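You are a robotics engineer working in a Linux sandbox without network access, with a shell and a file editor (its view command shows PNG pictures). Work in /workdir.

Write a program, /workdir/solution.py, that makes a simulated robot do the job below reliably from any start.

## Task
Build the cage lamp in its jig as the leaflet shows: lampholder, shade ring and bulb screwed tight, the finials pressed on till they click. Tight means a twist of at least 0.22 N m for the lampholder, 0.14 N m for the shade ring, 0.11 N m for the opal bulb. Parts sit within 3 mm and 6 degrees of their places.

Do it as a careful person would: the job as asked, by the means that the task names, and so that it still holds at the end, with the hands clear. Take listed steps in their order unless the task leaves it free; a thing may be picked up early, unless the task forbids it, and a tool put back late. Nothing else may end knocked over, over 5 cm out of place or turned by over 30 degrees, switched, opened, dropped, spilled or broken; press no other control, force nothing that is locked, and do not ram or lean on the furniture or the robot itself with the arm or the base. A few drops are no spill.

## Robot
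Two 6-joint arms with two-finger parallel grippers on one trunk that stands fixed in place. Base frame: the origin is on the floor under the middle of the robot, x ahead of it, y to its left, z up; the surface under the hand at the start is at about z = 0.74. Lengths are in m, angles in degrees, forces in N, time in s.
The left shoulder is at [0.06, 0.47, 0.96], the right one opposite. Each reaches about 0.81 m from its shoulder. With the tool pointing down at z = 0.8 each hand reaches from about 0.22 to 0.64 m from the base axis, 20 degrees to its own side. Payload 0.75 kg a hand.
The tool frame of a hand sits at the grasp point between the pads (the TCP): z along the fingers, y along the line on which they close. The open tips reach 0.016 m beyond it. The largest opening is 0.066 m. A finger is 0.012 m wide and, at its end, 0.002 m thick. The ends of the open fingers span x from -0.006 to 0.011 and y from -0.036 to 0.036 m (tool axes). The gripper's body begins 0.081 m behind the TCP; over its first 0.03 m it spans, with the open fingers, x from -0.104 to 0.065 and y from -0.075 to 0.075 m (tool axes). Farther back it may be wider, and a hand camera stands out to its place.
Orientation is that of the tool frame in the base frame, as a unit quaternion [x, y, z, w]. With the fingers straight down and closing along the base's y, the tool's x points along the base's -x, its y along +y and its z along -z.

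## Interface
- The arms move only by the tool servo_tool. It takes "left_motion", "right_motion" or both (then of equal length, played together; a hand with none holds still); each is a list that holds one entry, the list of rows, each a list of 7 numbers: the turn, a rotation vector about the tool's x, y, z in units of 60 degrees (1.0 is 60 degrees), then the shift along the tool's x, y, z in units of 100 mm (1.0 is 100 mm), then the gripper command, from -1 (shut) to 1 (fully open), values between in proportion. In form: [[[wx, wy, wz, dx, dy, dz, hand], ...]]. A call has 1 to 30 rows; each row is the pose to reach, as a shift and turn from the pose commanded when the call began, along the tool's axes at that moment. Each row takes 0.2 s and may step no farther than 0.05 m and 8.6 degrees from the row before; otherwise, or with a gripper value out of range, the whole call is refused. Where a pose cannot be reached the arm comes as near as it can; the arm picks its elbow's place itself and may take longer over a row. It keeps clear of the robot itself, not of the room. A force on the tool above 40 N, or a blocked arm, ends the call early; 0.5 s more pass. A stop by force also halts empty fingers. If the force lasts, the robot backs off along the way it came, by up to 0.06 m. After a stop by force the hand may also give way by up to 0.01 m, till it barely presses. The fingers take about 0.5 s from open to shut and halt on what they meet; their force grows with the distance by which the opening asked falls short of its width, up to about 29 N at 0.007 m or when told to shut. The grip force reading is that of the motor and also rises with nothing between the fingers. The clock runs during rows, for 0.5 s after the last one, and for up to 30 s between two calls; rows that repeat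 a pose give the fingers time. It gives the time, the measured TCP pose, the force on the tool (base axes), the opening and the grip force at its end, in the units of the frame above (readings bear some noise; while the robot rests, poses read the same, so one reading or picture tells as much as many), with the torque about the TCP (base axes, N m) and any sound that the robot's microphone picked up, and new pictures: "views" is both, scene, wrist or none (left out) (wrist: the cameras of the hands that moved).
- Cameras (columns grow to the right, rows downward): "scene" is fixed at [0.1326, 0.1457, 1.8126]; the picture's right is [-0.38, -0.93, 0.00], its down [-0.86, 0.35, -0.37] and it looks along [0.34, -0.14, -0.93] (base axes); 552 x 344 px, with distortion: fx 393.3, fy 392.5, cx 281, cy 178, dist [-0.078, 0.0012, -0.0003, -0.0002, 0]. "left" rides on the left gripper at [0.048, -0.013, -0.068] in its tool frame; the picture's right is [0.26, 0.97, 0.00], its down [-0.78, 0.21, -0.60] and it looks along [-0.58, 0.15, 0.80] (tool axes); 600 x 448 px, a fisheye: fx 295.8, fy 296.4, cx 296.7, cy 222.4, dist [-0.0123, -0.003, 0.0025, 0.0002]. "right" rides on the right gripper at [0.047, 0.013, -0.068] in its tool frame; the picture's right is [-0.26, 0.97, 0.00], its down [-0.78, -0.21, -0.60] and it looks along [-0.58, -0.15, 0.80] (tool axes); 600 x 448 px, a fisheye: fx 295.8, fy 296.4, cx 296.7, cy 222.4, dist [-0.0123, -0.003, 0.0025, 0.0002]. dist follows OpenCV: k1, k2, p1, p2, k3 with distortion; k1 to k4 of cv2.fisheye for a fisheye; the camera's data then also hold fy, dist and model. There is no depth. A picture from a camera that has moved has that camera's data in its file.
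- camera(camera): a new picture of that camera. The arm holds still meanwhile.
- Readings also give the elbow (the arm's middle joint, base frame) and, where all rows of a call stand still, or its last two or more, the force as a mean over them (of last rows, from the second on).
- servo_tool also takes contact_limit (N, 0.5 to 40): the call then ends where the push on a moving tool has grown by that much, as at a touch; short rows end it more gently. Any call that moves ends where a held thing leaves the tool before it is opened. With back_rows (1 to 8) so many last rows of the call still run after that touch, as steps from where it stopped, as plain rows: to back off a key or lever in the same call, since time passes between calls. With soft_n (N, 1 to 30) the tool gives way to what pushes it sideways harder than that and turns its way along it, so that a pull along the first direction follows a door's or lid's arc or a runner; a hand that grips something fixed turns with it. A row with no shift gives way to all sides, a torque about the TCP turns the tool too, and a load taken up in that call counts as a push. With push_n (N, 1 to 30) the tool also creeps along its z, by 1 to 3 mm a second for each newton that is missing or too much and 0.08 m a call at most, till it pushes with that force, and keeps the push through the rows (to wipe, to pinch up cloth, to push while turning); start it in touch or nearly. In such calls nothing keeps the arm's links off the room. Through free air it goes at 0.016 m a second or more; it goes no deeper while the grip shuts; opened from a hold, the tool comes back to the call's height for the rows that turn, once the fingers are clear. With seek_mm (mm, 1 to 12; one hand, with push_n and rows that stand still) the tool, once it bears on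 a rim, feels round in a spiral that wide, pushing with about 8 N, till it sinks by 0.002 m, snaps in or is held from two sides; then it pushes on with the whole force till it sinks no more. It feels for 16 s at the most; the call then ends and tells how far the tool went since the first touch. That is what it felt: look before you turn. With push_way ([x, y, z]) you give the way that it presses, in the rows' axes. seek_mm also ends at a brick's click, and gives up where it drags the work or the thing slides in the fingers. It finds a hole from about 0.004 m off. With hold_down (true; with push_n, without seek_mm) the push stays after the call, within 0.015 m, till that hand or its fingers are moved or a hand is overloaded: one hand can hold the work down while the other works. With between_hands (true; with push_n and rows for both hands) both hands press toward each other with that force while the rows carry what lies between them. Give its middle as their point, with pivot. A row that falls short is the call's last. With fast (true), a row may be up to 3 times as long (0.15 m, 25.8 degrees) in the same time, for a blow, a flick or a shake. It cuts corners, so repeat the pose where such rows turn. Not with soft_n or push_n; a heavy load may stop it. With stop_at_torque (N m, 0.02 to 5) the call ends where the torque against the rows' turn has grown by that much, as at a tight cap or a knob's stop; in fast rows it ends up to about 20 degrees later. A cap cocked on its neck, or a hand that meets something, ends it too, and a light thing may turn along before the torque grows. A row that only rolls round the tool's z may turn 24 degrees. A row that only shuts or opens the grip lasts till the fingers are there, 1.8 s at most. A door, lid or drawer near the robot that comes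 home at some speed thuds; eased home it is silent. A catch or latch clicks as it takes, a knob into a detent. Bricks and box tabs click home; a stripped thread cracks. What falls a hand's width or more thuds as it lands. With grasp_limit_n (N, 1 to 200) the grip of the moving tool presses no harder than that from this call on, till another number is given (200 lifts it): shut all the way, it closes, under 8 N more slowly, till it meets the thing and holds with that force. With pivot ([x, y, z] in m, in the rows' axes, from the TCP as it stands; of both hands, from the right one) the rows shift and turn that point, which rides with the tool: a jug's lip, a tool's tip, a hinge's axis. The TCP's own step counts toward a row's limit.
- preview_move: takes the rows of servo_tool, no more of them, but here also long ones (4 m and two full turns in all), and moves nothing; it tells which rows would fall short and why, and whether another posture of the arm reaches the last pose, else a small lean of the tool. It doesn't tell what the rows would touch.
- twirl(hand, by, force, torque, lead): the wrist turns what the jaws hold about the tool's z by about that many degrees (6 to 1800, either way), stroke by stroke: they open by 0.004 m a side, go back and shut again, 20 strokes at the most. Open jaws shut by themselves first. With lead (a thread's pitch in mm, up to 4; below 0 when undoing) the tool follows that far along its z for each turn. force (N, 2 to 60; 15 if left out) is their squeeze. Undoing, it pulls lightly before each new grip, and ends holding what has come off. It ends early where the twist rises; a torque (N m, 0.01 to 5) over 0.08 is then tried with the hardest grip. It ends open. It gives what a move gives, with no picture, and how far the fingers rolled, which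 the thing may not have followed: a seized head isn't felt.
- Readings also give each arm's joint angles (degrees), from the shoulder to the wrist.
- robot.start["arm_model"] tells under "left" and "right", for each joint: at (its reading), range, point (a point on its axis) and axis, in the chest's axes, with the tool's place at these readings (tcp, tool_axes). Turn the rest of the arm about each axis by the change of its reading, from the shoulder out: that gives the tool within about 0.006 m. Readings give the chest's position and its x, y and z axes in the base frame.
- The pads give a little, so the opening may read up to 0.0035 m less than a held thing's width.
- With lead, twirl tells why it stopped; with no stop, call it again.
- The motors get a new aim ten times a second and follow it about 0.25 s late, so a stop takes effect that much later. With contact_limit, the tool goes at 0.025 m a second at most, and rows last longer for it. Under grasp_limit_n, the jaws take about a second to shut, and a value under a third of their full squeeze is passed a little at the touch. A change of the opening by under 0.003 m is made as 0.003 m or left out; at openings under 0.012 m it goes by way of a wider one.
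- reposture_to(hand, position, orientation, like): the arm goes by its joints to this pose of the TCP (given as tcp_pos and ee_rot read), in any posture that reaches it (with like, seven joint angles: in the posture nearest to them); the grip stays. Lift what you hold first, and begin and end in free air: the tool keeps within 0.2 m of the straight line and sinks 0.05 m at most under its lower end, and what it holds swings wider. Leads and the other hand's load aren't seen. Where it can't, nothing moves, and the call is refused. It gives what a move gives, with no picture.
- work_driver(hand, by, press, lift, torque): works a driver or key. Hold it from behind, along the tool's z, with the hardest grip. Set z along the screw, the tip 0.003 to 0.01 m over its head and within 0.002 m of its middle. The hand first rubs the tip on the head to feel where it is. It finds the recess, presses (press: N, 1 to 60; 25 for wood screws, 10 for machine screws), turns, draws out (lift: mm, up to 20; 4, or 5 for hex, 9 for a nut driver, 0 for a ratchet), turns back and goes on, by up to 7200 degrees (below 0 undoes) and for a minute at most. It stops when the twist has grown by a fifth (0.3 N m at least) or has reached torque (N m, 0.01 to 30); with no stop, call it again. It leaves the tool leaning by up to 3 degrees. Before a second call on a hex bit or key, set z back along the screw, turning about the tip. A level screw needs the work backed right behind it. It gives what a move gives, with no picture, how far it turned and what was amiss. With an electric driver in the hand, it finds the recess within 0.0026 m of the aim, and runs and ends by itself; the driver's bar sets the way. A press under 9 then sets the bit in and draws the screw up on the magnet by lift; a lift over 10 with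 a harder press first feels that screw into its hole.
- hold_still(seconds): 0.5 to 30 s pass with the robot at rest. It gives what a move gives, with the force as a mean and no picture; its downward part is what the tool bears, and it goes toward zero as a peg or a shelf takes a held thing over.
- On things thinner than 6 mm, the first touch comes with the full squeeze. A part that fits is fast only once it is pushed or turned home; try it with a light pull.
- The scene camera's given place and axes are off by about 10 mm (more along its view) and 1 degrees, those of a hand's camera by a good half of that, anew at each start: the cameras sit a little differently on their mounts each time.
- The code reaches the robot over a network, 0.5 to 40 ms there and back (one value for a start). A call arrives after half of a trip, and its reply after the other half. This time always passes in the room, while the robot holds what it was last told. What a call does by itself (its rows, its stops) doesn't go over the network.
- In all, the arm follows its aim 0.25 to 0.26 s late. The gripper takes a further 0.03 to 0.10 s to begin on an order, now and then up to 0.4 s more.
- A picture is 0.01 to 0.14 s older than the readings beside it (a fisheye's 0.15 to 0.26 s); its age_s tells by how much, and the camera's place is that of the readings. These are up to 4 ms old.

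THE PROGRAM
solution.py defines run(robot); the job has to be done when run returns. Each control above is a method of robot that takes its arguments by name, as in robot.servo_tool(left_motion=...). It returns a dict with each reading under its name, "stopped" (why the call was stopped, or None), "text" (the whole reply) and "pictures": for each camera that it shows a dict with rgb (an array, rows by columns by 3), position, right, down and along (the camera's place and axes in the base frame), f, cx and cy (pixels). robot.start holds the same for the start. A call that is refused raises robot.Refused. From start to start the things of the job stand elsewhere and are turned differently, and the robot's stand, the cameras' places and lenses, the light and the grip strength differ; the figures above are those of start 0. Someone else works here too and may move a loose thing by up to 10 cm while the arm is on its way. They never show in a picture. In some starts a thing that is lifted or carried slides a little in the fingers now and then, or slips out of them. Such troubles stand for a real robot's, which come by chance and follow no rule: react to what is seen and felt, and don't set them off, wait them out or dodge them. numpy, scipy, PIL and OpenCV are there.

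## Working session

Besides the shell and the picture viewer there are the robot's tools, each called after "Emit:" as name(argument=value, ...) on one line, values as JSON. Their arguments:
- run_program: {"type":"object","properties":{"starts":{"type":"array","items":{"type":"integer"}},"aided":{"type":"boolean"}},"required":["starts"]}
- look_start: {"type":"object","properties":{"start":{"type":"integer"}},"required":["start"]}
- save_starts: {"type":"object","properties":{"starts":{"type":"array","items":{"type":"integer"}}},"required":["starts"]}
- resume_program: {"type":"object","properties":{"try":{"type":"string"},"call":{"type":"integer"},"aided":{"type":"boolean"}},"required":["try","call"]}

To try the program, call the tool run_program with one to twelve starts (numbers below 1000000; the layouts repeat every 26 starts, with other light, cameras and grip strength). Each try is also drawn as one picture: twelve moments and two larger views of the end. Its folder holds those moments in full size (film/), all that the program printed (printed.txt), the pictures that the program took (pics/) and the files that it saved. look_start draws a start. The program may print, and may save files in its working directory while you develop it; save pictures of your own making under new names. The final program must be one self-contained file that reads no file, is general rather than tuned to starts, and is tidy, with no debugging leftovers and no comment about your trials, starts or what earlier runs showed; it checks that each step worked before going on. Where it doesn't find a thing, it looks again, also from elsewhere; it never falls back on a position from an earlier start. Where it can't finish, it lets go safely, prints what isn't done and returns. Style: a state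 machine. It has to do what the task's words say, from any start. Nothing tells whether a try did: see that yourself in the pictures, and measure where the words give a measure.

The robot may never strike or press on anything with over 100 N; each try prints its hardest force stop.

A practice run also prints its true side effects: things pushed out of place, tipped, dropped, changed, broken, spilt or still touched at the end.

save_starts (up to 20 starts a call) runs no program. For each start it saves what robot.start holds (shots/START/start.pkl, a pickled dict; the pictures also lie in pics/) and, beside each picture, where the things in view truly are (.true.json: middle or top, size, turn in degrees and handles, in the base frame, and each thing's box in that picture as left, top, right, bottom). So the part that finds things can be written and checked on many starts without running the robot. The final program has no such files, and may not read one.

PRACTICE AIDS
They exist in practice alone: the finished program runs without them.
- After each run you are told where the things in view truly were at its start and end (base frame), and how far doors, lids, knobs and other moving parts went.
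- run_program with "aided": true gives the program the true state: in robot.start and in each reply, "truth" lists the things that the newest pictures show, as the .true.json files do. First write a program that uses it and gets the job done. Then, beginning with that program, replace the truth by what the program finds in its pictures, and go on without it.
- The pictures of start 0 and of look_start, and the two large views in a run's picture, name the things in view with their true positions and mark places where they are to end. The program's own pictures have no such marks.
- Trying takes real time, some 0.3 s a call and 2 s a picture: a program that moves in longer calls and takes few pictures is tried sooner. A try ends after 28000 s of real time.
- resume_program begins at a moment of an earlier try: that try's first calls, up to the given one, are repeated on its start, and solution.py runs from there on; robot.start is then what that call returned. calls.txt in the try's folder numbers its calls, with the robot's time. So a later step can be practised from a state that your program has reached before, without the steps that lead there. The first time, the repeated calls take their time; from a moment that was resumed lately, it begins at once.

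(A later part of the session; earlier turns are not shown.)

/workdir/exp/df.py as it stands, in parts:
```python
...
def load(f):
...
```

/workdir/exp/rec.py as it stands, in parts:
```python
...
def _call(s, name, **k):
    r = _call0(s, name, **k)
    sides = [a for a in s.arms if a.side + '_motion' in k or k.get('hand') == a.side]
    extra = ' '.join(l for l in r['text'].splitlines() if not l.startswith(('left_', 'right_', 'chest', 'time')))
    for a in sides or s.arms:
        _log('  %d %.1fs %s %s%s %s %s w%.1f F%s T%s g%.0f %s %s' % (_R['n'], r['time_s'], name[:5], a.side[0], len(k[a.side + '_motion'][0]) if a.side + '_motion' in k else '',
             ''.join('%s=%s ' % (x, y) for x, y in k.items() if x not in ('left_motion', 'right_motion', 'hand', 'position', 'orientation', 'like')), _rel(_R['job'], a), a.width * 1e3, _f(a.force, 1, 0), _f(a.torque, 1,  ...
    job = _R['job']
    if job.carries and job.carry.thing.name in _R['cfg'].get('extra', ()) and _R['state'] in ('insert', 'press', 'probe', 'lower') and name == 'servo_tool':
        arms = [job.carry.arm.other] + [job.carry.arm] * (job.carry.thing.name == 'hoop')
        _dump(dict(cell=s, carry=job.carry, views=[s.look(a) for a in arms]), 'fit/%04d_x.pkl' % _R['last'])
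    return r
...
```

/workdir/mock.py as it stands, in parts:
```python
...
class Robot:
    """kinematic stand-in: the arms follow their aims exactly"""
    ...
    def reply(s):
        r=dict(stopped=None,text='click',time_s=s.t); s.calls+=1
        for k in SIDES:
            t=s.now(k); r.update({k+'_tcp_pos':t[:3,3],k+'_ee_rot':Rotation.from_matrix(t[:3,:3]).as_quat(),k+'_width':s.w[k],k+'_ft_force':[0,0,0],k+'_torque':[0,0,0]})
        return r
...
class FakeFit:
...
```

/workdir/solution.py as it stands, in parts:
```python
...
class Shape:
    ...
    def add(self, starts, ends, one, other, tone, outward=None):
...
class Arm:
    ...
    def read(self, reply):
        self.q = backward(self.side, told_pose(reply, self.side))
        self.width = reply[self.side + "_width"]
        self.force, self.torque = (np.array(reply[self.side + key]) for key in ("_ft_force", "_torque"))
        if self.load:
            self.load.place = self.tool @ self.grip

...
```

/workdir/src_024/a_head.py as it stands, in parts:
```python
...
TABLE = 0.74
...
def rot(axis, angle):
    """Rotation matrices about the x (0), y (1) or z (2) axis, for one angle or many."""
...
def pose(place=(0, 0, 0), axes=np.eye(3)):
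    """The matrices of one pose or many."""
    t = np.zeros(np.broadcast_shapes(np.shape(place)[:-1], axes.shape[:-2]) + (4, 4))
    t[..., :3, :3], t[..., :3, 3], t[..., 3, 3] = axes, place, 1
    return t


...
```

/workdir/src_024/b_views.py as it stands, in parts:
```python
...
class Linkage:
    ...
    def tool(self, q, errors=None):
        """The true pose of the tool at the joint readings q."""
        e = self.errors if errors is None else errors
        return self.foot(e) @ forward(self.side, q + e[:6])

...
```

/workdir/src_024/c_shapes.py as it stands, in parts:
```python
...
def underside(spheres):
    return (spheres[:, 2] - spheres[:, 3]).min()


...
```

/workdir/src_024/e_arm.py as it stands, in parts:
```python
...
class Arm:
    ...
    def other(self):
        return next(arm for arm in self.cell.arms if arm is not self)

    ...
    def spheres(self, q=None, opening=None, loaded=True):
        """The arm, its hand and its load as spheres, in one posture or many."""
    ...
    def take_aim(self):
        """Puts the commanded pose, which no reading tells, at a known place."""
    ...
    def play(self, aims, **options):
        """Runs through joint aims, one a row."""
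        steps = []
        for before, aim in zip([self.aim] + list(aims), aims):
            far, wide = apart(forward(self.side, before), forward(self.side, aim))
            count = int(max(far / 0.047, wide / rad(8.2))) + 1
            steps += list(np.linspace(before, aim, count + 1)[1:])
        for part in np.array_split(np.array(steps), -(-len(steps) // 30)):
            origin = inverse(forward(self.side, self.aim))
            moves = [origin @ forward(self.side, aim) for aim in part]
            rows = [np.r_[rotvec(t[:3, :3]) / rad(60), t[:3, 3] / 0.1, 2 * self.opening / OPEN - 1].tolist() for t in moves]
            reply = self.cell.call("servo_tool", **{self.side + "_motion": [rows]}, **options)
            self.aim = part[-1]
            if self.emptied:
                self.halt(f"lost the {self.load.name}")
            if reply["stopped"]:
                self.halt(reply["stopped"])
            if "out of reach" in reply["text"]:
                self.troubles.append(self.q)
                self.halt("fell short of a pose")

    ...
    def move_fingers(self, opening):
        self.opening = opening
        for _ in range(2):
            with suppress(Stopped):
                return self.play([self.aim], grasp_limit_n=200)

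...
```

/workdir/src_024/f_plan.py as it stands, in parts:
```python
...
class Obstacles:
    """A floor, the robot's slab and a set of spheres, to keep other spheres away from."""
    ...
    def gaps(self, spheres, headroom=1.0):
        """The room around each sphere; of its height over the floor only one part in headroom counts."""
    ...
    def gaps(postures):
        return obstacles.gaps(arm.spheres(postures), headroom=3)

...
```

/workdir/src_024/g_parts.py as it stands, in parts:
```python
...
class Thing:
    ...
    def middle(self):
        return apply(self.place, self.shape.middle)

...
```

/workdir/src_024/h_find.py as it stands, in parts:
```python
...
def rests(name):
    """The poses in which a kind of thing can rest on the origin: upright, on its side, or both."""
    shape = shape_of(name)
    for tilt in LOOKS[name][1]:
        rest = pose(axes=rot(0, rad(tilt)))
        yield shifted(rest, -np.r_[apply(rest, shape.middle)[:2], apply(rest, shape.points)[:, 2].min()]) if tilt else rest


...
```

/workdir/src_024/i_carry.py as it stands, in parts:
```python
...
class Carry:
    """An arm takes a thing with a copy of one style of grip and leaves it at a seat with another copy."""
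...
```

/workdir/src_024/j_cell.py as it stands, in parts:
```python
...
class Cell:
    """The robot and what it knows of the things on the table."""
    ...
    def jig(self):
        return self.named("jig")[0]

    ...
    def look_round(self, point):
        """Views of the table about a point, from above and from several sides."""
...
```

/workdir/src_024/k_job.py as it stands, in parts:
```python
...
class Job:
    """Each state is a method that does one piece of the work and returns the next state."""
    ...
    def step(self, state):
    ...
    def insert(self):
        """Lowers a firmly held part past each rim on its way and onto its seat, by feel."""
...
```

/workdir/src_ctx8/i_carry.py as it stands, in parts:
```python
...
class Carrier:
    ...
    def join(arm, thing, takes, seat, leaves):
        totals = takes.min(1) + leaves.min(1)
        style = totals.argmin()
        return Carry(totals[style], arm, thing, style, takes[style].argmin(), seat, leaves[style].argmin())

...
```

```bash
cd /workdir; cat src/h_find.py; cat mk.sh
```

```text
# ----------------------------------------------------------------- finding

BLACK = ((-1.05, 0.0, -0.07), (0.35, 0.1, 0.12))
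BROWN = ((-0.82, 0.24, 0.12), (0.3, 0.08, 0.1))
BRASS = ((-0.55, 0.22, 0.45), (0.5, 0.15, 0.15))
WIRY = ((-1.05, 0.0, -0.07, 1.0), (0.45, 0.12, 0.15, 0.45))
WHITE = ((0.25, -0.09, -0.16), (0.14, 0.1, 0.1))

# For each kind of thing: its colour with its spread, and the turns about x that it can rest in.
LOOKS = {
    "leaflet": (WHITE, (0,)), "cord grip": (BRASS, (0, 86)), "collar": (BLACK, (0,)), "hub": (BROWN, (0,)),
    "lampholder": (WHITE, (0, 90)), "sleeve": (BRASS, (0, 90)), "shade ring": (BLACK, (0,)),
    "bulb": (WHITE, (80,)), "rib": (BLACK, (90, -90)), "hoop": (BLACK, (0,)), "finial": (BRASS, (0, 90)),
}


def likeness(view, pixels, colour):
    return np.exp(-0.5 * (((sample(view.tint, pixels)[..., :len(colour[0])] - colour[0]) / colour[1]) ** 2).sum(-1))


def rests(name):
    """The poses in which a kind of thing can rest on the origin: upright, on its side, or both."""
    shape = shape_of(name)
    for tilt in LOOKS[name][1]:
        rest = pose(axes=rot(0, rad(tilt)))
        yield shifted(rest, -np.r_[apply(rest, shape.middle)[:2], apply(rest, shape.points)[:, 2].min()]) if tilt else rest


class Chart:
    """Maps of the table from above that show where several views see a colour at a height."""

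    CELL = 0.003

    def __init__(self, views, low, high):
        self.views, self.maps = views, {}
        self.flat = np.stack(np.meshgrid(*(np.arange(a, b, self.CELL) for a, b in zip(low, high)), indexing="ij"), -1)

    def map(self, colour, height):
        """The mean likeness in the views. Thin lines abound, so for them the best view is left out."""
        key = colour, round(height / 0.005)
        if key not in self.maps:
            points = np.dstack([self.flat, np.full(self.flat.shape[:2], TABLE + 0.005 * key[1])])
            total, count, best = np.zeros((3,) + points.shape[:2], np.float32)
            for view in self.views:
                near = norm(points - view.eye, axis=-1) < 0.6
                pixels = view.project(points[near])
                shown = view.shows(pixels)
                like = shown * likeness(view, pixels, colour)
                total[near], count[near], best[near] = total[near] + like, count[near] + shown, np.maximum(best[near], like)
            self.maps[key] = (total - best * (colour is WIRY)) / (count + 0.3)
        return self.maps[key]

    def spots(self, colour, beads, level, yaws, most, allowed):
        """The allowed places and yaws at which beads cover the colour best, each with its score."""
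        height = min(beads[:, 2].max() * 0.7, 0.03)
        half = int(norm(beads[:, :2], axis=1).max() / self.CELL) + 6

        def footprint(points):
            cells = np.zeros((2 * half + 1,) * 2, np.float32)
            cells[tuple(np.rint(points[:, :2].T / self.CELL).astype(int) + half)] = 1
            return cv2.morphologyEx(cells, cv2.MORPH_CLOSE, np.ones((5, 5)))

        scores = []
        for yaw in yaws:
            points = beads @ rot(2, yaw).T
            inner = footprint(points[points[:, 2] < 0.06])
            outer = cv2.dilate(inner, np.ones((9, 9))) * (1 - cv2.dilate(footprint(points), np.ones((3, 3))))
            kernel = inner / inner.sum() - 1.3 * outer / outer.sum()
            scores.append(cv2.filter2D(self.map(colour, level + height), -1, kernel, borderType=cv2.BORDER_CONSTANT))
        best, which = np.max(scores, 0), np.argmax(scores, 0)
        peaks = np.argwhere((best == cv2.dilate(best, np.ones((9, 9)))) & (best > 0.05))
        found = [(best[i, j], pose(np.r_[self.flat[i, j], TABLE + level], rot(2, yaws[which[i, j]]))) for i, j in peaks]
        return sorted((spot for spot in found if allowed(spot[1][:3, 3])), key=lambda spot: -spot[0])[:most]

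    def guesses(self, name, levels, most, allowed):
        """Likely poses of a kind of thing that rests at an allowed place on one of the levels.
        They come in groups that differ by turns or slides that hardly show on the chart."""
        found = []
        for rest in rests(name):
            lying, beads = rest[2, 2] < 1, apply(rest, shape_of(name).beads)
            yaws = rad(np.arange(0, 360, 15) if lying else np.arange(-21, 22, 3) if name == "leaflet" else [0])
            turns = rad(np.arange(0, 360, 20 if name == "finial" else 180) if lying else [0, 15, 30, 45] if symmetry(name) == 6 else [0])
            slides = np.outer(np.arange(-0.24, 0.25, 0.04) if name == "leaflet" else [0], (0, 1, 0))
            spots = [spot for level in levels for spot in self.spots(LOOKS[name][0], beads, level, yaws, most, allowed)]
            found += [place @ pose(slides, rot(2, turns)) @ rest for _, place in sorted(spots, key=lambda spot: -spot[0])[:most]]
        return found

    def leaning_guesses(self, name, most):
        """Likely poses of a thin dark thing that may lean any way."""
        origin, size = np.r_[self.flat[0, 0], TABLE], np.array([self.CELL, self.CELL, 0.005])
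        volume = np.dstack([self.map(WIRY, height) for height in np.arange(0, 0.3, size[2])])
        seeds = origin + size * np.column_stack(np.unravel_index(np.argsort(-volume, None)[:500], volume.shape))
        shape = shape_of(name)
        beads = CHANCE.permutation(shape.coarse[:, :3])[:50] - shape.middle

        def scores(places, blurred):
            points = places[..., None, :3, 3] + beads @ np.swapaxes(places[..., :3, :3], -1, -2) - origin
            return (map_coordinates(blurred, np.moveaxis(points / size, -1, 0), order=1).mean(-1)
                    * (1 - 10 * np.minimum(np.abs(points[..., 2].min(-1) - 0.002), 0.03)))

        axes = Rotation.random(20000, random_state=CHANCE).as_matrix()
        places = pose(CHANCE.choice(seeds, 20000), axes) @ pose(-CHANCE.choice(beads, 20000))
        for spread, count in ((1, 400), (0.5, 100), (0.2, 50)):
            blurred = gaussian_filter(maximum_filter(volume, int(2 + 3 * spread)) ** 2, 2 * spread, mode="nearest")
            places = places[np.argsort(-scores(places, blurred))[:count]]
            for _ in range(8):
                steps = CHANCE.normal(0, spread, (2, 30, 3)) * np.linspace(0, 1, 30)[:, None]
                tries = places[:, None] @ pose(0.012 * steps[0], turn(0.3 * steps[1]))
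                places = tries[np.arange(count), scores(tries, blurred).argmax(1)]
        found = []
        for place in places[np.argsort(-scores(places, blurred))]:
            if len(found) < most and all(norm(apply(place, beads) - apply(other, beads), axis=1).mean() > 0.008 for other in found):
                found.append(place)
        return [place @ pose(-shape.middle) for place in found]

    def jig_guesses(self):
        """Likely poses of the jig, from the row of rib feet beside it."""
        feet = np.vstack([np.r_[home[:2, 3], 0.04] + ring(0.003, 0, 8) for home in RIB_HOMES])
        return [place for _, place in self.spots(BLACK, feet, 0, rad(np.arange(-9, 10, 1.5)), 5, any)]


def best_views(views, point, most=5):
    seeing = [view for view in views if view.shows(view.project(point[None]))[0]]
    return sorted(seeing, key=lambda view: norm(view.eye - point))[:most]


def likeliest(found):
    return max(found, key=lambda pair: pair[0])


def try_guess(name, guess, ways, views, spheres, drift=0.0006):
    """How well a thing near a guessed pose agrees with the views, and the pose that agrees best."""
    thing = Thing(name, guess)
    views = best_views(views, thing.middle)
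    if not views:
        return 0.0, guess
    fit = Fit([Guess([thing], ways)], views, lambda _: spheres, drift)
    support, place = fit.support[thing], fit.places[thing]
    if name == "finial":  # So small an outline fits many a speck.
        support *= min(1, np.mean([likeness(view, view.project(apply(place, thing.shape.beads)), BRASS) for view in views]) / 0.45)
    return support, place
#!/bin/bash
# mk.sh files... -> solution.py
cd /workdir; python - "$@" <<'P'
import sys
open('solution.py','w').write('\n\n'.join(open(f).read().rstrip('\n')+'\n' for f in sys.argv[1:]))
P
```

```bash
cd /workdir; ./mk.sh src/[a-y]_*.py; cp solution.py /tmp/s.py; python -m pyflakes /tmp/s.py 2>&1 | head; awk 'length>130' /tmp/s.py | wc -l; awk 'length>120' /tmp/s.py | wc -l; python - <<'E'
import ast,re,collections
s=open('/tmp/s.py').read(); t=ast.parse(s); words=collections.Counter(re.findall(r'\w+',s))
names=set()
for n in ast.walk(t):
    if isinstance(n,(ast.FunctionDef,ast.ClassDef)): names.add(n.name)
    if isinstance(n,ast.Name) and isinstance(n.ctx,ast.Store): names.add(n.id)
    if isinstance(n,ast.Attribute) and isinstance(n.ctx,ast.Store): names.add(n.attr)
    if isinstance(n,ast.alias): names.add(n.asname or n.name)
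print([n for n in names if words[n]<2])
E
grep -n "#" /tmp/s.py | grep -v "# ---" | cut -c1-170; sed -n 1,75p mock.py | cut -c1-220
```

```text
python3.13: No module named pyflakes
19
67
[]
401:# Shapes are given in millimetres, as stacks of rings that run counter-clockwise.
514:SLAB = np.array([0.177, 0.837])  # The top front edge of what the arms stand on, as x and z.
1181:MAKESHIFT = 4  # A pinch of this cost will do to pick a part up, but not to fit it.
1211:# For each kind of part: how many turns about its axis leave it looking the same, and where it is pinched.
1232:# Shares of a thing's outline that the pictures must show: to look no further, to find it, and to find it again close by.
1299:# For each kind of thing: its colour with its spread, and the turns about x that it can rest in.
1429:    if name == "finial":  # So small an outline fits many a speck.
1443:# The leaflet's steps: the part, the thing that takes it, its poses on that thing (far ones first), and the heights
1444:# over such a pose at which it has to get past a rim.
1458:PEGS = ("cord grip", "bulb", "rib")  # These go into their seats, the others go over them.
1459:HANDED = ("bulb", "rib")  # These cannot stand, so they change grips from hand to hand.
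1460:LIGHT = ("rib", "hoop", "finial")  # These swing in the fingers at a touch.
1461:PRESSES = ((12, 0), (17, 2), (22, 4))  # Forces on a finial, each with the degrees by which it is wiggled.
1463:# The twist given to each thread lies well over what counts as tight, and under that of the thread below it.
1807:    FREE, FIRM = 0.1, 0.33  # Twists: of a part that runs free, and of one on which the pads may begin to slip.
1808:    SPRING = 2.6  # The twist that the wrist builds up in one step against a part that stands.
1867:# Poses of a hand over the table: x, distance to its own side, z, and inward yaw and lean.
2285:        if underside(placed(place @ carry.hold, fingers(0))) < TABLE + 0.0025:  # A flat thing needs the tips on the table.
from dev import *
import traceback
class Robot:
    """kinematic stand-in: the arms follow their aims exactly"""
    def __init__(s):
        s.t=0; s.calls=0; s.pics=0; s.cmd={k:forward(k,posture(k,*PARK)) for k in SIDES}; s.w={k:.066 for k in SIDES}; s.job=None
        s.start=s.reply(); s.start['pictures']={k:s.pic(k) for k in SIDES}
    def mount(s,k):
        g=SIDES[k]; return pose([.048,.013*g,-.068],Rotation.from_matrix(np.array([[-.26*g,.97,0],[-.78,-.21*g,-.6],[-.58,-.15*g,.8]]).T).as_matrix())
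    def now(s,k):
        q=backward(k,s.cmd[k]); 
        if s.job: a=[a for a in s.job.cell.arms if a.side==k][0]; q=2*q-a.led(q)
        return forward(k,q)
    def pic(s,k):
        c=s.now(k)@s.mount(k)
        return dict(position=c[:3,3],right=c[:3,0],down=c[:3,1],along=c[:3,2],f=295.8,fy=296.4,cx=296.7,cy=222.4,dist=[-.0123,-.003,.0025,.0002],rgb=np.zeros((448,600,3),np.uint8))
    def reply(s):
        r=dict(stopped=None,text='click',time_s=s.t); s.calls+=1
        for k in SIDES:
            t=s.now(k); r.update({k+'_tcp_pos':t[:3,3],k+'_ee_rot':Rotation.from_matrix(t[:3,:3]).as_quat(),k+'_width':s.w[k],k+'_ft_force':[0,0,0],k+'_torque':[0,0,0]})
        return r
    def camera(s,camera): s.pics+=1; return dict(pictures={camera:s.pic(camera)})
    def reposture_to(s,hand,position,orientation,like): s.cmd[hand]=pose(position,Rotation.from_quat(orientation).as_matrix()); s.t+=.8; return s.reply()
    def servo_tool(s,**k):
        for side in SIDES:
            if side+'_motion' in k:
                rows=np.array(k[side+'_motion'][0]); assert len(rows)<=30 and np.isfinite(rows).all(); r=rows[-1]
                s.cmd[side]=s.cmd[side]@pose(r[3:6]*.1,turn(r[:3]*rad(60))); s.t+=.2*len(rows)+.5
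                w=(r[6]+1)/2*.066
                if 'stop_at_torque' in k: s.job.turner.twist=9; s.job.turner.turns=4
                s.w[side]=w if w>0 else (s.w[side] if s.shut.get(side) else s.job.carry.width-.001); s.shut[side]=w==0
        return s.reply()
    shut={}
    class Refused(Exception): pass
class FakeFit:
    def __init__(s,guesses,views):
        s.places={t:t.place for g in guesses for t in g.things}; s.support={t:.8 for t in s.places}; s.drifts=np.zeros((len(views),3))
    def doubt(s,*a): return np.array([.0003,0,0])
Cell.measure=lambda s,g,v,*a:FakeFit(g,v)
import dev
_route=dev.route; STATS=[]
def _r(arm,goal,ob,margin=0.022):
    t=time.time(); p=_route(arm,goal,ob,margin)
    STATS.append((time.time()-t,margin,-1 if p is None else len(p),0 if p is None else travel(np.vstack([arm.q,p])[1:],np.vstack([arm.q,p])[:-1]).sum()/max(.05,travel(arm.q,goal)))); return p
dev.route=_r
def mock(n,verbose=True,hook=None):
    r=Robot(); job=Job(r); r.job=job; c=job.cell
    c.things=[Thing(a,b) for a,b in pickle.load(open('/workdir/shots/%d/found.pkl'%n,'rb'))]; c.floor=TABLE
    for a,e in zip(c.arms,pickle.load(open('/workdir/shots/%d/errors.pkl'%n,'rb'))): a.linkage.errors=e
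    for a in c.arms: a.read(r.reply()); a.take_aim()
    state=job.tidy; t0=time.time(); line=''
    while state:
        t1=time.time(); name=state.__name__
        try: state=state()
        except Setback as e:
            print(n,'SETBACK in',name,e); break
        if verbose and name in('choose','tidy') and state==job.fetch:
            def d(k):
                a=k.thing.place@k.hold; b=k.goal@k.hold
                return '%s%.1f(%d>%d)'%(k.arm.side[0],k.cost,np.degrees(np.arccos(-.99999*a[2,2])),np.degrees(np.arccos(-.99999*b[2,2])))
            line+=' %s:%s%s'%(job.carry.thing.name[:4],'+'.join(d(k) for k in job.carries),'' if job.carries[-1].seat.base else '*')
        if hook: hook(job,name)
        if time.time()-t1>4: line+=' [%s %.0fs]'%(name,time.time()-t1)
    print(n,c.jig.place[:2,3],'cpu %.0f sim %.0f calls %d pics %d'%(time.time()-t0,r.t,r.calls,r.pics),line,flush=True)
    print('   routes %d, %.0fs, slow:'%(len(STATS),sum(s[0] for s in STATS)),' '.join('%.0fs/%g/%d/%.1f'%s for s in STATS if s[0]>1.5 or s[2]<0)); STATS.clear()
    return job
if __name__=='__main__':
    for n in sys.argv[1:]: mock(int(n))
```

```bash
cd /workdir; export OMP_NUM_THREADS=1; cat > exp/fuzz.py <<'E'
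import sys; sys.path.insert(0,'/workdir')
from mock import *
import mock as M
n=int(sys.argv[1]); rng=np.random.default_rng(int(sys.argv[2])); gone={}; last={}; ev=[]
_servo=Robot.servo_tool
def servo(s,**k):
    side='left' if 'left_motion' in k else 'right'; arm=[a for a in s.job.cell.arms if a.side==side][0]; c=s.job.cell
    r=_servo(s,**k)
    if arm.load and arm.load not in gone and 'grasp_limit_n' not in k and rng.random()<.035:
        th=arm.load; clutter=Obstacles(c.spheres([th]),0)
        for _ in range(500):
            R=list(rests(th.name)); rest=R[rng.integers(len(R))]; p=th.middle[:2]+rng.normal(0,.06,2)
            t=pose(np.r_[p,TABLE],rot(2,rng.uniform(0,7)))@rest
            if clutter.gaps(th.spheres(t)).min()>0 and cKDTree(c.spheres([th])[:,:2]).query(p)[0]>.004 and p[0]>.24: break
        gone[th]=t; s.w[side]=0; r=s.reply(); ev.append('DROP(%s %.0f,%.0f)'%(th.name[:4],*(1e3*(p-c.jig.middle[:2]))))
    elif rng.random()<.012: r['stopped']='force'
    return r
Robot.servo_tool=servo
_init=FakeFit.__init__
def init(s,g,v):
    _init(s,g,v)
    for t in s.support:
        if t in gone or rng.random()<.01: s.support[t]=.1
FakeFit.__init__=init
def relocate(c,th):
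    c.things.remove(th); c.look_round(th.middle); c.things.append(Thing(th.name,gone.pop(th,th.place)))
Cell.relocate=relocate
dev.try_guess=lambda name,g,*a,**k:(.1,g)
_past=Carry.past; bad={}
Carry.past=lambda s,rim:_past(s,rim) and not (s.thing.name=='rib' and bad.setdefault((s.thing,s.hold.tobytes()) if s.thing not in bad else s.thing,False) ) and not (s.thing.name=='rib' and len(s.arm.cell.fitted)==10 and job.failures<3)
r=Robot(); job=Job(r); r.job=job; c=job.cell
c.things=[Thing(a,b) for a,b in pickle.load(open('/workdir/shots/%d/found.pkl'%n,'rb'))]; c.floor=TABLE
for a,e in zip(c.arms,pickle.load(open('/workdir/shots/%d/errors.pkl'%n,'rb'))): a.linkage.errors=e
for a in c.arms: a.read(r.reply()); a.take_aim()
import io,contextlib
state=job.tidy; t0=time.time(); seen=Counter()
while state:
    buf=io.StringIO(); name=state.__name__; seen[name]+=1
    try:
        with contextlib.redirect_stdout(buf): state=job.step(state)
    except Exception: print(traceback.format_exc()[-900:]); break
    o=buf.getvalue().strip()
    if o and ' lost the' not in o: ev.append('%d:'%len(c.fitted)+o.replace('the ','').replace(' arm force','F')[:60])
    if len(job.carries)==3 and name in('replan','choose'): ev.append('THREE')
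    if time.time()-t0>500: ev.append('TIMEOUT'); break
print(n,sys.argv[2],'%.0fs'%(time.time()-t0),' | '.join(ev),flush=True)
E
for a in "0 1" "7 2" "21 3" "10 4" "16 5" "14 6"; do echo $a; done | timeout 560 xargs -P 2 -L1 python exp/fuzz.py 2>&1 | cut -c1-1500
```

```text
7 2 76s DROP(hub 147,19) | DROP(hub -11,-127) | DROP(hub 1,-194) | 3:fetch: rightF | DROP(rib 29,109) | THREE | 9:bring: rightF | DROP(rib 119,78) | 10:back_off: rib did not go in | 10:back_off: rib did not go in | 13:nudge: no way was found to take rib | 13:nudge: no way was found to take rib | 13:nudge: no way was found to take rib | 13:nudge: no way was found to take rib | 13:nudge: no way was found to take rib | 13:nudge: no way was found to take rib | 13:nudge: no way was found to take rib | 13:nudge: no way was found to take rib | 13:Not fitted: 1 x rib, 1 x hoop, 6 x finial
0 1 81s 3:bring: rightF | DROP(hub 173,53) | DROP(rib -6,129) | 10:back_off: rib did not go in | 10:align: rib has slid in fingers | DROP(rib 105,372) | 13:fetch: rightF | DROP(rib -161,62) | DROP(rib -105,-98) | THREE | 13:grasp: rightF | DROP(fini -136,26) | DROP(fini -88,336) | 21:The lamp is built.
21 3 84s 2:fetch: collar is not where it was | DROP(coll 37,-162) | 7:insert: rightF | 10:bring: leftF | 10:back_off: rib did not go in | 10:back_off: rib did not go in | 11:bring: rightF | DROP(rib -111,65) | DROP(rib -190,9) | 14:bring: rightF | 14:release: rightF | 15:bring: rightF | DROP(fini -79,115) | 21:The lamp is built.
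10 4 149s DROP(rib -68,56) | 10:align: rib has slid in fingers | THREE | 10:bring: no path was found for right arm | THREE | 10:bring: no path was found for right arm | THREE | 10:bring: no path was found for right arm | THREE | 10:bring: no path was found for right arm | THREE | 10:bring: no path was found for right arm | THREE | 10:bring: no path was found for right arm | 10:replan: no path was found for right arm | THREE | 10:replan: no path was found for right arm | THREE | 10:replan: no path was found for right arm | THREE | 10:Not fitted: 4 x rib, 1 x hoop, 6 x finial
16 5 154s DROP(coll -50,87) | 2:insert: leftF | 3:grasp: rightF | DROP(hub 117,56) | DROP(slee -124,24) | DROP(shad 32,-157) | DROP(bulb 100,-22) | 8:grasp: leftF | DROP(rib 140,-105) | THREE | DROP(rib 122,-120) | THREE | 10:probe: leftF | DROP(rib 16,128) | 10:probe: rightF | DROP(rib -150,-0) | 15:align: finial has slid in fingers | DROP(fini -116,194) | DROP(fini 149,206) | 20:lower: finial has slid in fingers | 21:The lamp is built.
14 6 190s 1:insert: rightF | 6:screw: rightF | 10:back_off: rib did not go in | DROP(rib 188,138) | 10:back_off: rib did not go in | DROP(rib 8,-172) | 11:bring: rightF | 11:lower: leftF | DROP(rib -164,40) | DROP(fini 142,46) | DROP(fini -53,190) | 18:fetch: leftF | 18:grasp: leftF | DROP(fini -65,103) | 19:fetch: no path was found for left arm | 19:fetch: no path was found for left arm | 19:fetch: no path was found for left arm | 20:fetch: rightF | 21:The lamp is built.
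```

```bash
cd /workdir; export OMP_NUM_THREADS=1; python - <<'E'
s=open('exp/fuzz.py').read()
s=s.replace("import io,contextlib\n","""import io,contextlib,os
if os.environ.get('DBG'):
    _ga=Cell.go_alone
    def ga(c,arm,goal,path=None):
        try: return _ga(c,arm,goal,path)
        except Setback as e:
            if 'no path' in str(e):
                sys.stdout=sys.__stdout__
                print(ev[-3:],arm.side,'load',arm.load and arm.load.name,'other load',arm.other.load and arm.other.load.name)
                print('q',np.degrees(arm.q).round(),'goal',np.degrees(goal).round(),'tcp',arm.tool[:3,3].round(3),arm.linkage.tool(goal)[:3,3].round(3),'other',arm.other.tool[:3,3].round(3),np.degrees(arm.other.q).round())
                for nm,sp in [('other',arm.other.spheres())]+[(t.name,t.spheres()) for t in c.things if t is not arm.load]:
                    g=[Obstacles(sp,0).gaps(arm.spheres(q)).min() for q in (arm.q,goal)]
                    if min(g)<.022: print('  ',nm,np.round(g,4))
                print('floor',[underside(arm.spheres(q)).round(3) for q in (arm.q,goal)]); os._exit(0)
            raise
    Cell.go_alone=ga
""")
open('exp/fuzz.py','w').write(s)
E
(DBG=1 timeout 250 python -u exp/fuzz.py 14 6 > v/p1.txt 2>&1 &) ; DBG=1 timeout 200 python -u exp/fuzz.py 10 4 | cut -c1-400; sleep 45; cut -c1-400 v/p1.txt
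```

```text
['DROP(rib -68,56)', '10:align: rib has slid in fingers', 'THREE'] right load rib other load None
q [ 49.  25.  68.  19.  69. -44.] goal [ 34.   1. 107.  69.  71. -58.] tcp [ 0.37 -0.02  1.01] [ 0.28 -0.1   1.08] other [0.27 0.42 1.07] [ 13. -27. 114.   0.  93.  -7.]
   shade ring [0.02 0.04]
   bulb [-0.    0.04]
   lampholder [0.01 0.04]
floor [np.float64(0.905), np.float64(0.967)]
```

```bash
cd /workdir; pkill -f fuzz.py; awk 'length>130 {print FILENAME": "$0}' src/[a-y]_*.py; grep -n "calibrate(" src/*.py | cut -c1-80; cat src/d_vision.py | grep -n '"""' | cut -c1-150; grep -n '"""' src/c_shapes.py | cut -c1-150
```

```text
src/b_views.py:         """The picture as lightness, redness and yellowness against the table's colour, and how much darker a thin line is than its sides."""
src/e_arm.py:         return np.where(straight[..., None, None], raised(backed(tools, 0.015 * share), 0.04 * share), backed(tools, STAND_OFF * share))
src/g_parts.py:     return [(polar(76.3, rad(angle), 2.5), polar(sign, rad(angle)), width, depth, cost) for sign in (1, -1) for depth, cost in depths]
src/g_parts.py:     standing = [(1, 0.5, 5, 0), (2, 0.15, 5, 0.2), (2, 0.45, 5, 0.3), (2, 0.75, 5, 0.5), (3, 0.3, 5, 0.7), (3, 0.75, 5, 1), (4, 0.6, 5, 1.3)]
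src/g_parts.py:     lying = [(piece, share, 14, MAKESHIFT + extra) for piece, share, extra in ((0, 0.7, 1.5), (1, 0.5, 0.5), (2, 0.2, 0), (2, 0.75, 0), (3, 0.5, 1))]
src/h_find.py:             turns = rad(np.arange(0, 360, 20 if name == "finial" else 180) if lying else [0, 15, 30, 45] if symmetry(name) == 6 else [0])
src/h_find.py:             if len(found) < most and all(norm(apply(place, beads) - apply(other, beads), axis=1).mean() > 0.008 for other in found):
src/h_find.py:         support *= min(1, np.mean([likeness(view, view.project(apply(place, thing.shape.beads)), BRASS) for view in views]) / 0.45)
src/i_carry.py:                         and min(clearance(giving, taking[taking[:, 3] > 0.04]), clearance(taking, giving[giving[:, 3] > 0.04])) > 0.02):
src/i_carry.py:             costs = (CHANCE.uniform(0, 0.1, len(self.grips.costs)) + (self.grips.costs >= MAKESHIFT))[:, None] + np.zeros(len(self.grips.turns))
src/i_carry.py:             return plan if plan and plan[0].cost < self.HARD else cheapest([plan, self.by_both_hands(*task)]) or self.by_table(*task, True)
src/i_carry.py:         for distance, point, way in sorted(((norm(apply(self.after(*push), thing.shape.middle) - spot), *push) for push in pushes),
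src/j_cell.py:         spots = apply(self.jig.place, np.stack(np.meshgrid(np.arange(-0.19, 0.12, 0.02), np.arange(-0.3, 0.4, 0.02), 0), -1).reshape(-1, 3))
src/j_cell.py:         costs = np.maximum(reach, 0.58) - np.minimum(room, 0.07) - 0.7 * np.minimum(norm(spots - self.jig.place[:3, 3], axis=1), 0.2)
src/j_cell.py:             guesses.append(Guess(stem + cage, np.hstack([swings(stem[0], jig.middle, np.eye(3), (0.4, 0.4, 2)), freedom(0.0003)])))
src/j_cell.py:             slips = [*product(slides, slides, range(-24, 25, 12)), *product(slides[3:6], slides[3:6], np.r_[-120:-30:14, 36:121:14])]
src/j_cell.py:         self.adopt("rib", [try_guess("rib", home @ t, freedom(0.002, 1, 2, 0.001), views, self.spheres()) for t in RIB_HOMES], 6, LIKELY)
src/j_cell.py:         self.adopt("cord grip", [try_guess("cord grip", home @ GRIP_HOME, freedom(0.002, 1, 5), views, self.spheres())], 1, LIKELY)
src/k_job.py:         print("Not fitted: " + ", ".join(f"{count} x {name}" for name, count in undone.items()) if undone else "The lamp is built.")
src/b_views.py:198:def calibrate(views, cell, reach, raised_things=()):
src/j_cell.py:279:        calibrate(views, 0.002, 20)
src/j_cell.py:280:        calibrate(views, 0.0015, 6)
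src/j_cell.py:286:        calibrate(views, 0.00125, 3, [apply(jig.place, corners
4:    """Which points lie behind any of the spheres (rows of centre and radius)."""
16:    """The edge points of a thing that show from an eye, and which of them are outlines."""
32:    """A thing's edges as one view should show them, and the steps in the picture across each."""
71:        """How well each step in the picture fits its edge, were the edges moved by offsets."""
77:    """The ways that a thing may be off, as columns of twists about its middle: metres and degrees."""
82:    """The freedom of a thing to swing by some degrees about each of three axes through a point."""
88:    """Things that move as one within the freedom of the first, and how much of each way they have used."""
108:        """How far each edge point moves across its edge in the picture with each way."""
112:        """Takes the amounts, up to two or three, at which most edges meet steps."""
138:    """Sets the poses of some things so that their edges agree with the views. Each view may have
139:    drifted a little, which the landmarks among the things tell."""
187:        """The level shift by which a point of a thing is least sure against a base."""
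30:    """A bar along a flat path: its width lies across the path's plane, its depth in it."""
44:    """The edges and the skin of a thing. Solids and marks (outlines on a level face) come
45:    with their tone against what is around them."""
93:    """Spheres that fill a box, as rows of centre and radius in metres."""
```

```bash
cd /workdir; ls; wc -l src/*.py solution.py; awk 'length>130 {print FILENAME": "FNR": "length}' src/[a-y]_*.py; cat mk.sh
```

```text
__pycache__
ba.py
ba2.py
cal0.pkl
cfg.json
cl.sh
crop.py
dev.py
exp
free.pkl
geo.py
ins.py
kfit.py
lg.sh
m.pkl
mk.sh
mkdev.sh
mock.py
mont.py
pics
probe.pkl
rep.py
runs
shapes_try.py
shots
showfit.py
solution.py
solution_020.py
src
src_019
src_020
src_022
src_023
src_024
src_ctx10a
src_ctx10b
src_ctx14
src_ctx6
src_ctx8
src_ctx9
start0
sub.py
t.py
tab.py
tt.py
tune.py
v
x.pkl
x0.pkl
   164 src/a_head.py
   235 src/b_views.py
   172 src/c_shapes.py
   192 src/d_vision.py
   219 src/e_arm.py
   188 src/f_plan.py
   110 src/g_parts.py
   141 src/h_find.py
   429 src/i_carry.py
   301 src/j_cell.py
   330 src/k_job.py
  2497 solution.py
  4978 total
src/b_views.py: 101: 141
src/e_arm.py: 82: 136
src/g_parts.py: 18: 134
src/g_parts.py: 23: 141
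src/g_parts.py: 24: 149
src/h_find.py: 82: 137
src/h_find.py: 112: 132
src/h_find.py: 140: 131
src/i_carry.py: 287: 136
src/i_carry.py: 296: 144
src/i_carry.py: 311: 139
src/i_carry.py: 359: 131
src/j_cell.py: 69: 140
src/j_cell.py: 72: 133
src/j_cell.py: 147: 131
src/j_cell.py: 159: 133
src/j_cell.py: 292: 137
src/j_cell.py: 293: 131
src/k_job.py: 325: 132
#!/bin/bash
# mk.sh files... -> solution.py
cd /workdir; python - "$@" <<'P'
import sys
open('solution.py','w').write('\n\n'.join(open(f).read().rstrip('\n')+'\n' for f in sys.argv[1:]))
P
```

```bash
cd /workdir; awk 'length>130 {print FILENAME":"FNR": "$0}' src/[a-y]_*.py; cat sub.py
```

```text
src/b_views.py:101:         """The picture as lightness, redness and yellowness against the table's colour, and how much darker a thin line is than its sides."""
src/e_arm.py:82:         return np.where(straight[..., None, None], raised(backed(tools, 0.015 * share), 0.04 * share), backed(tools, STAND_OFF * share))
src/g_parts.py:18:     return [(polar(76.3, rad(angle), 2.5), polar(sign, rad(angle)), width, depth, cost) for sign in (1, -1) for depth, cost in depths]
src/g_parts.py:23:     standing = [(1, 0.5, 5, 0), (2, 0.15, 5, 0.2), (2, 0.45, 5, 0.3), (2, 0.75, 5, 0.5), (3, 0.3, 5, 0.7), (3, 0.75, 5, 1), (4, 0.6, 5, 1.3)]
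src/g_parts.py:24:     lying = [(piece, share, 14, MAKESHIFT + extra) for piece, share, extra in ((0, 0.7, 1.5), (1, 0.5, 0.5), (2, 0.2, 0), (2, 0.75, 0), (3, 0.5, 1))]
src/h_find.py:82:             turns = rad(np.arange(0, 360, 20 if name == "finial" else 180) if lying else [0, 15, 30, 45] if symmetry(name) == 6 else [0])
src/h_find.py:112:             if len(found) < most and all(norm(apply(place, beads) - apply(other, beads), axis=1).mean() > 0.008 for other in found):
src/h_find.py:140:         support *= min(1, np.mean([likeness(view, view.project(apply(place, thing.shape.beads)), BRASS) for view in views]) / 0.45)
src/i_carry.py:287:                         and min(clearance(giving, taking[taking[:, 3] > 0.04]), clearance(taking, giving[giving[:, 3] > 0.04])) > 0.02):
src/i_carry.py:296:             costs = (CHANCE.uniform(0, 0.1, len(self.grips.costs)) + (self.grips.costs >= MAKESHIFT))[:, None] + np.zeros(len(self.grips.turns))
src/i_carry.py:311:             return plan if plan and plan[0].cost < self.HARD else cheapest([plan, self.by_both_hands(*task)]) or self.by_table(*task, True)
src/i_carry.py:359:         for distance, point, way in sorted(((norm(apply(self.after(*push), thing.shape.middle) - spot), *push) for push in pushes),
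src/j_cell.py:69:         spots = apply(self.jig.place, np.stack(np.meshgrid(np.arange(-0.19, 0.12, 0.02), np.arange(-0.3, 0.4, 0.02), 0), -1).reshape(-1, 3))
src/j_cell.py:72:         costs = np.maximum(reach, 0.58) - np.minimum(room, 0.07) - 0.7 * np.minimum(norm(spots - self.jig.place[:3, 3], axis=1), 0.2)
src/j_cell.py:147:             guesses.append(Guess(stem + cage, np.hstack([swings(stem[0], jig.middle, np.eye(3), (0.4, 0.4, 2)), freedom(0.0003)])))
src/j_cell.py:159:             slips = [*product(slides, slides, range(-24, 25, 12)), *product(slides[3:6], slides[3:6], np.r_[-120:-30:14, 36:121:14])]
src/j_cell.py:292:         self.adopt("rib", [try_guess("rib", home @ t, freedom(0.002, 1, 2, 0.001), views, self.spheres()) for t in RIB_HOMES], 6, LIKELY)
src/j_cell.py:293:         self.adopt("cord grip", [try_guess("cord grip", home @ GRIP_HOME, freedom(0.002, 1, 5), views, self.spheres())], 1, LIKELY)
src/k_job.py:325:         print("Not fitted: " + ", ".join(f"{count} x {name}" for name, count in undone.items()) if undone else "The lamp is built.")
def sub(f,*pairs):
    f='/workdir/'+f; s=open(f).read()
    for a,b in zip(pairs[::2],pairs[1::2]):
        assert s.count(a)==1,(f,a,s.count(a)); s=s.replace(a,b)
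    open(f,'w').write(s)
```

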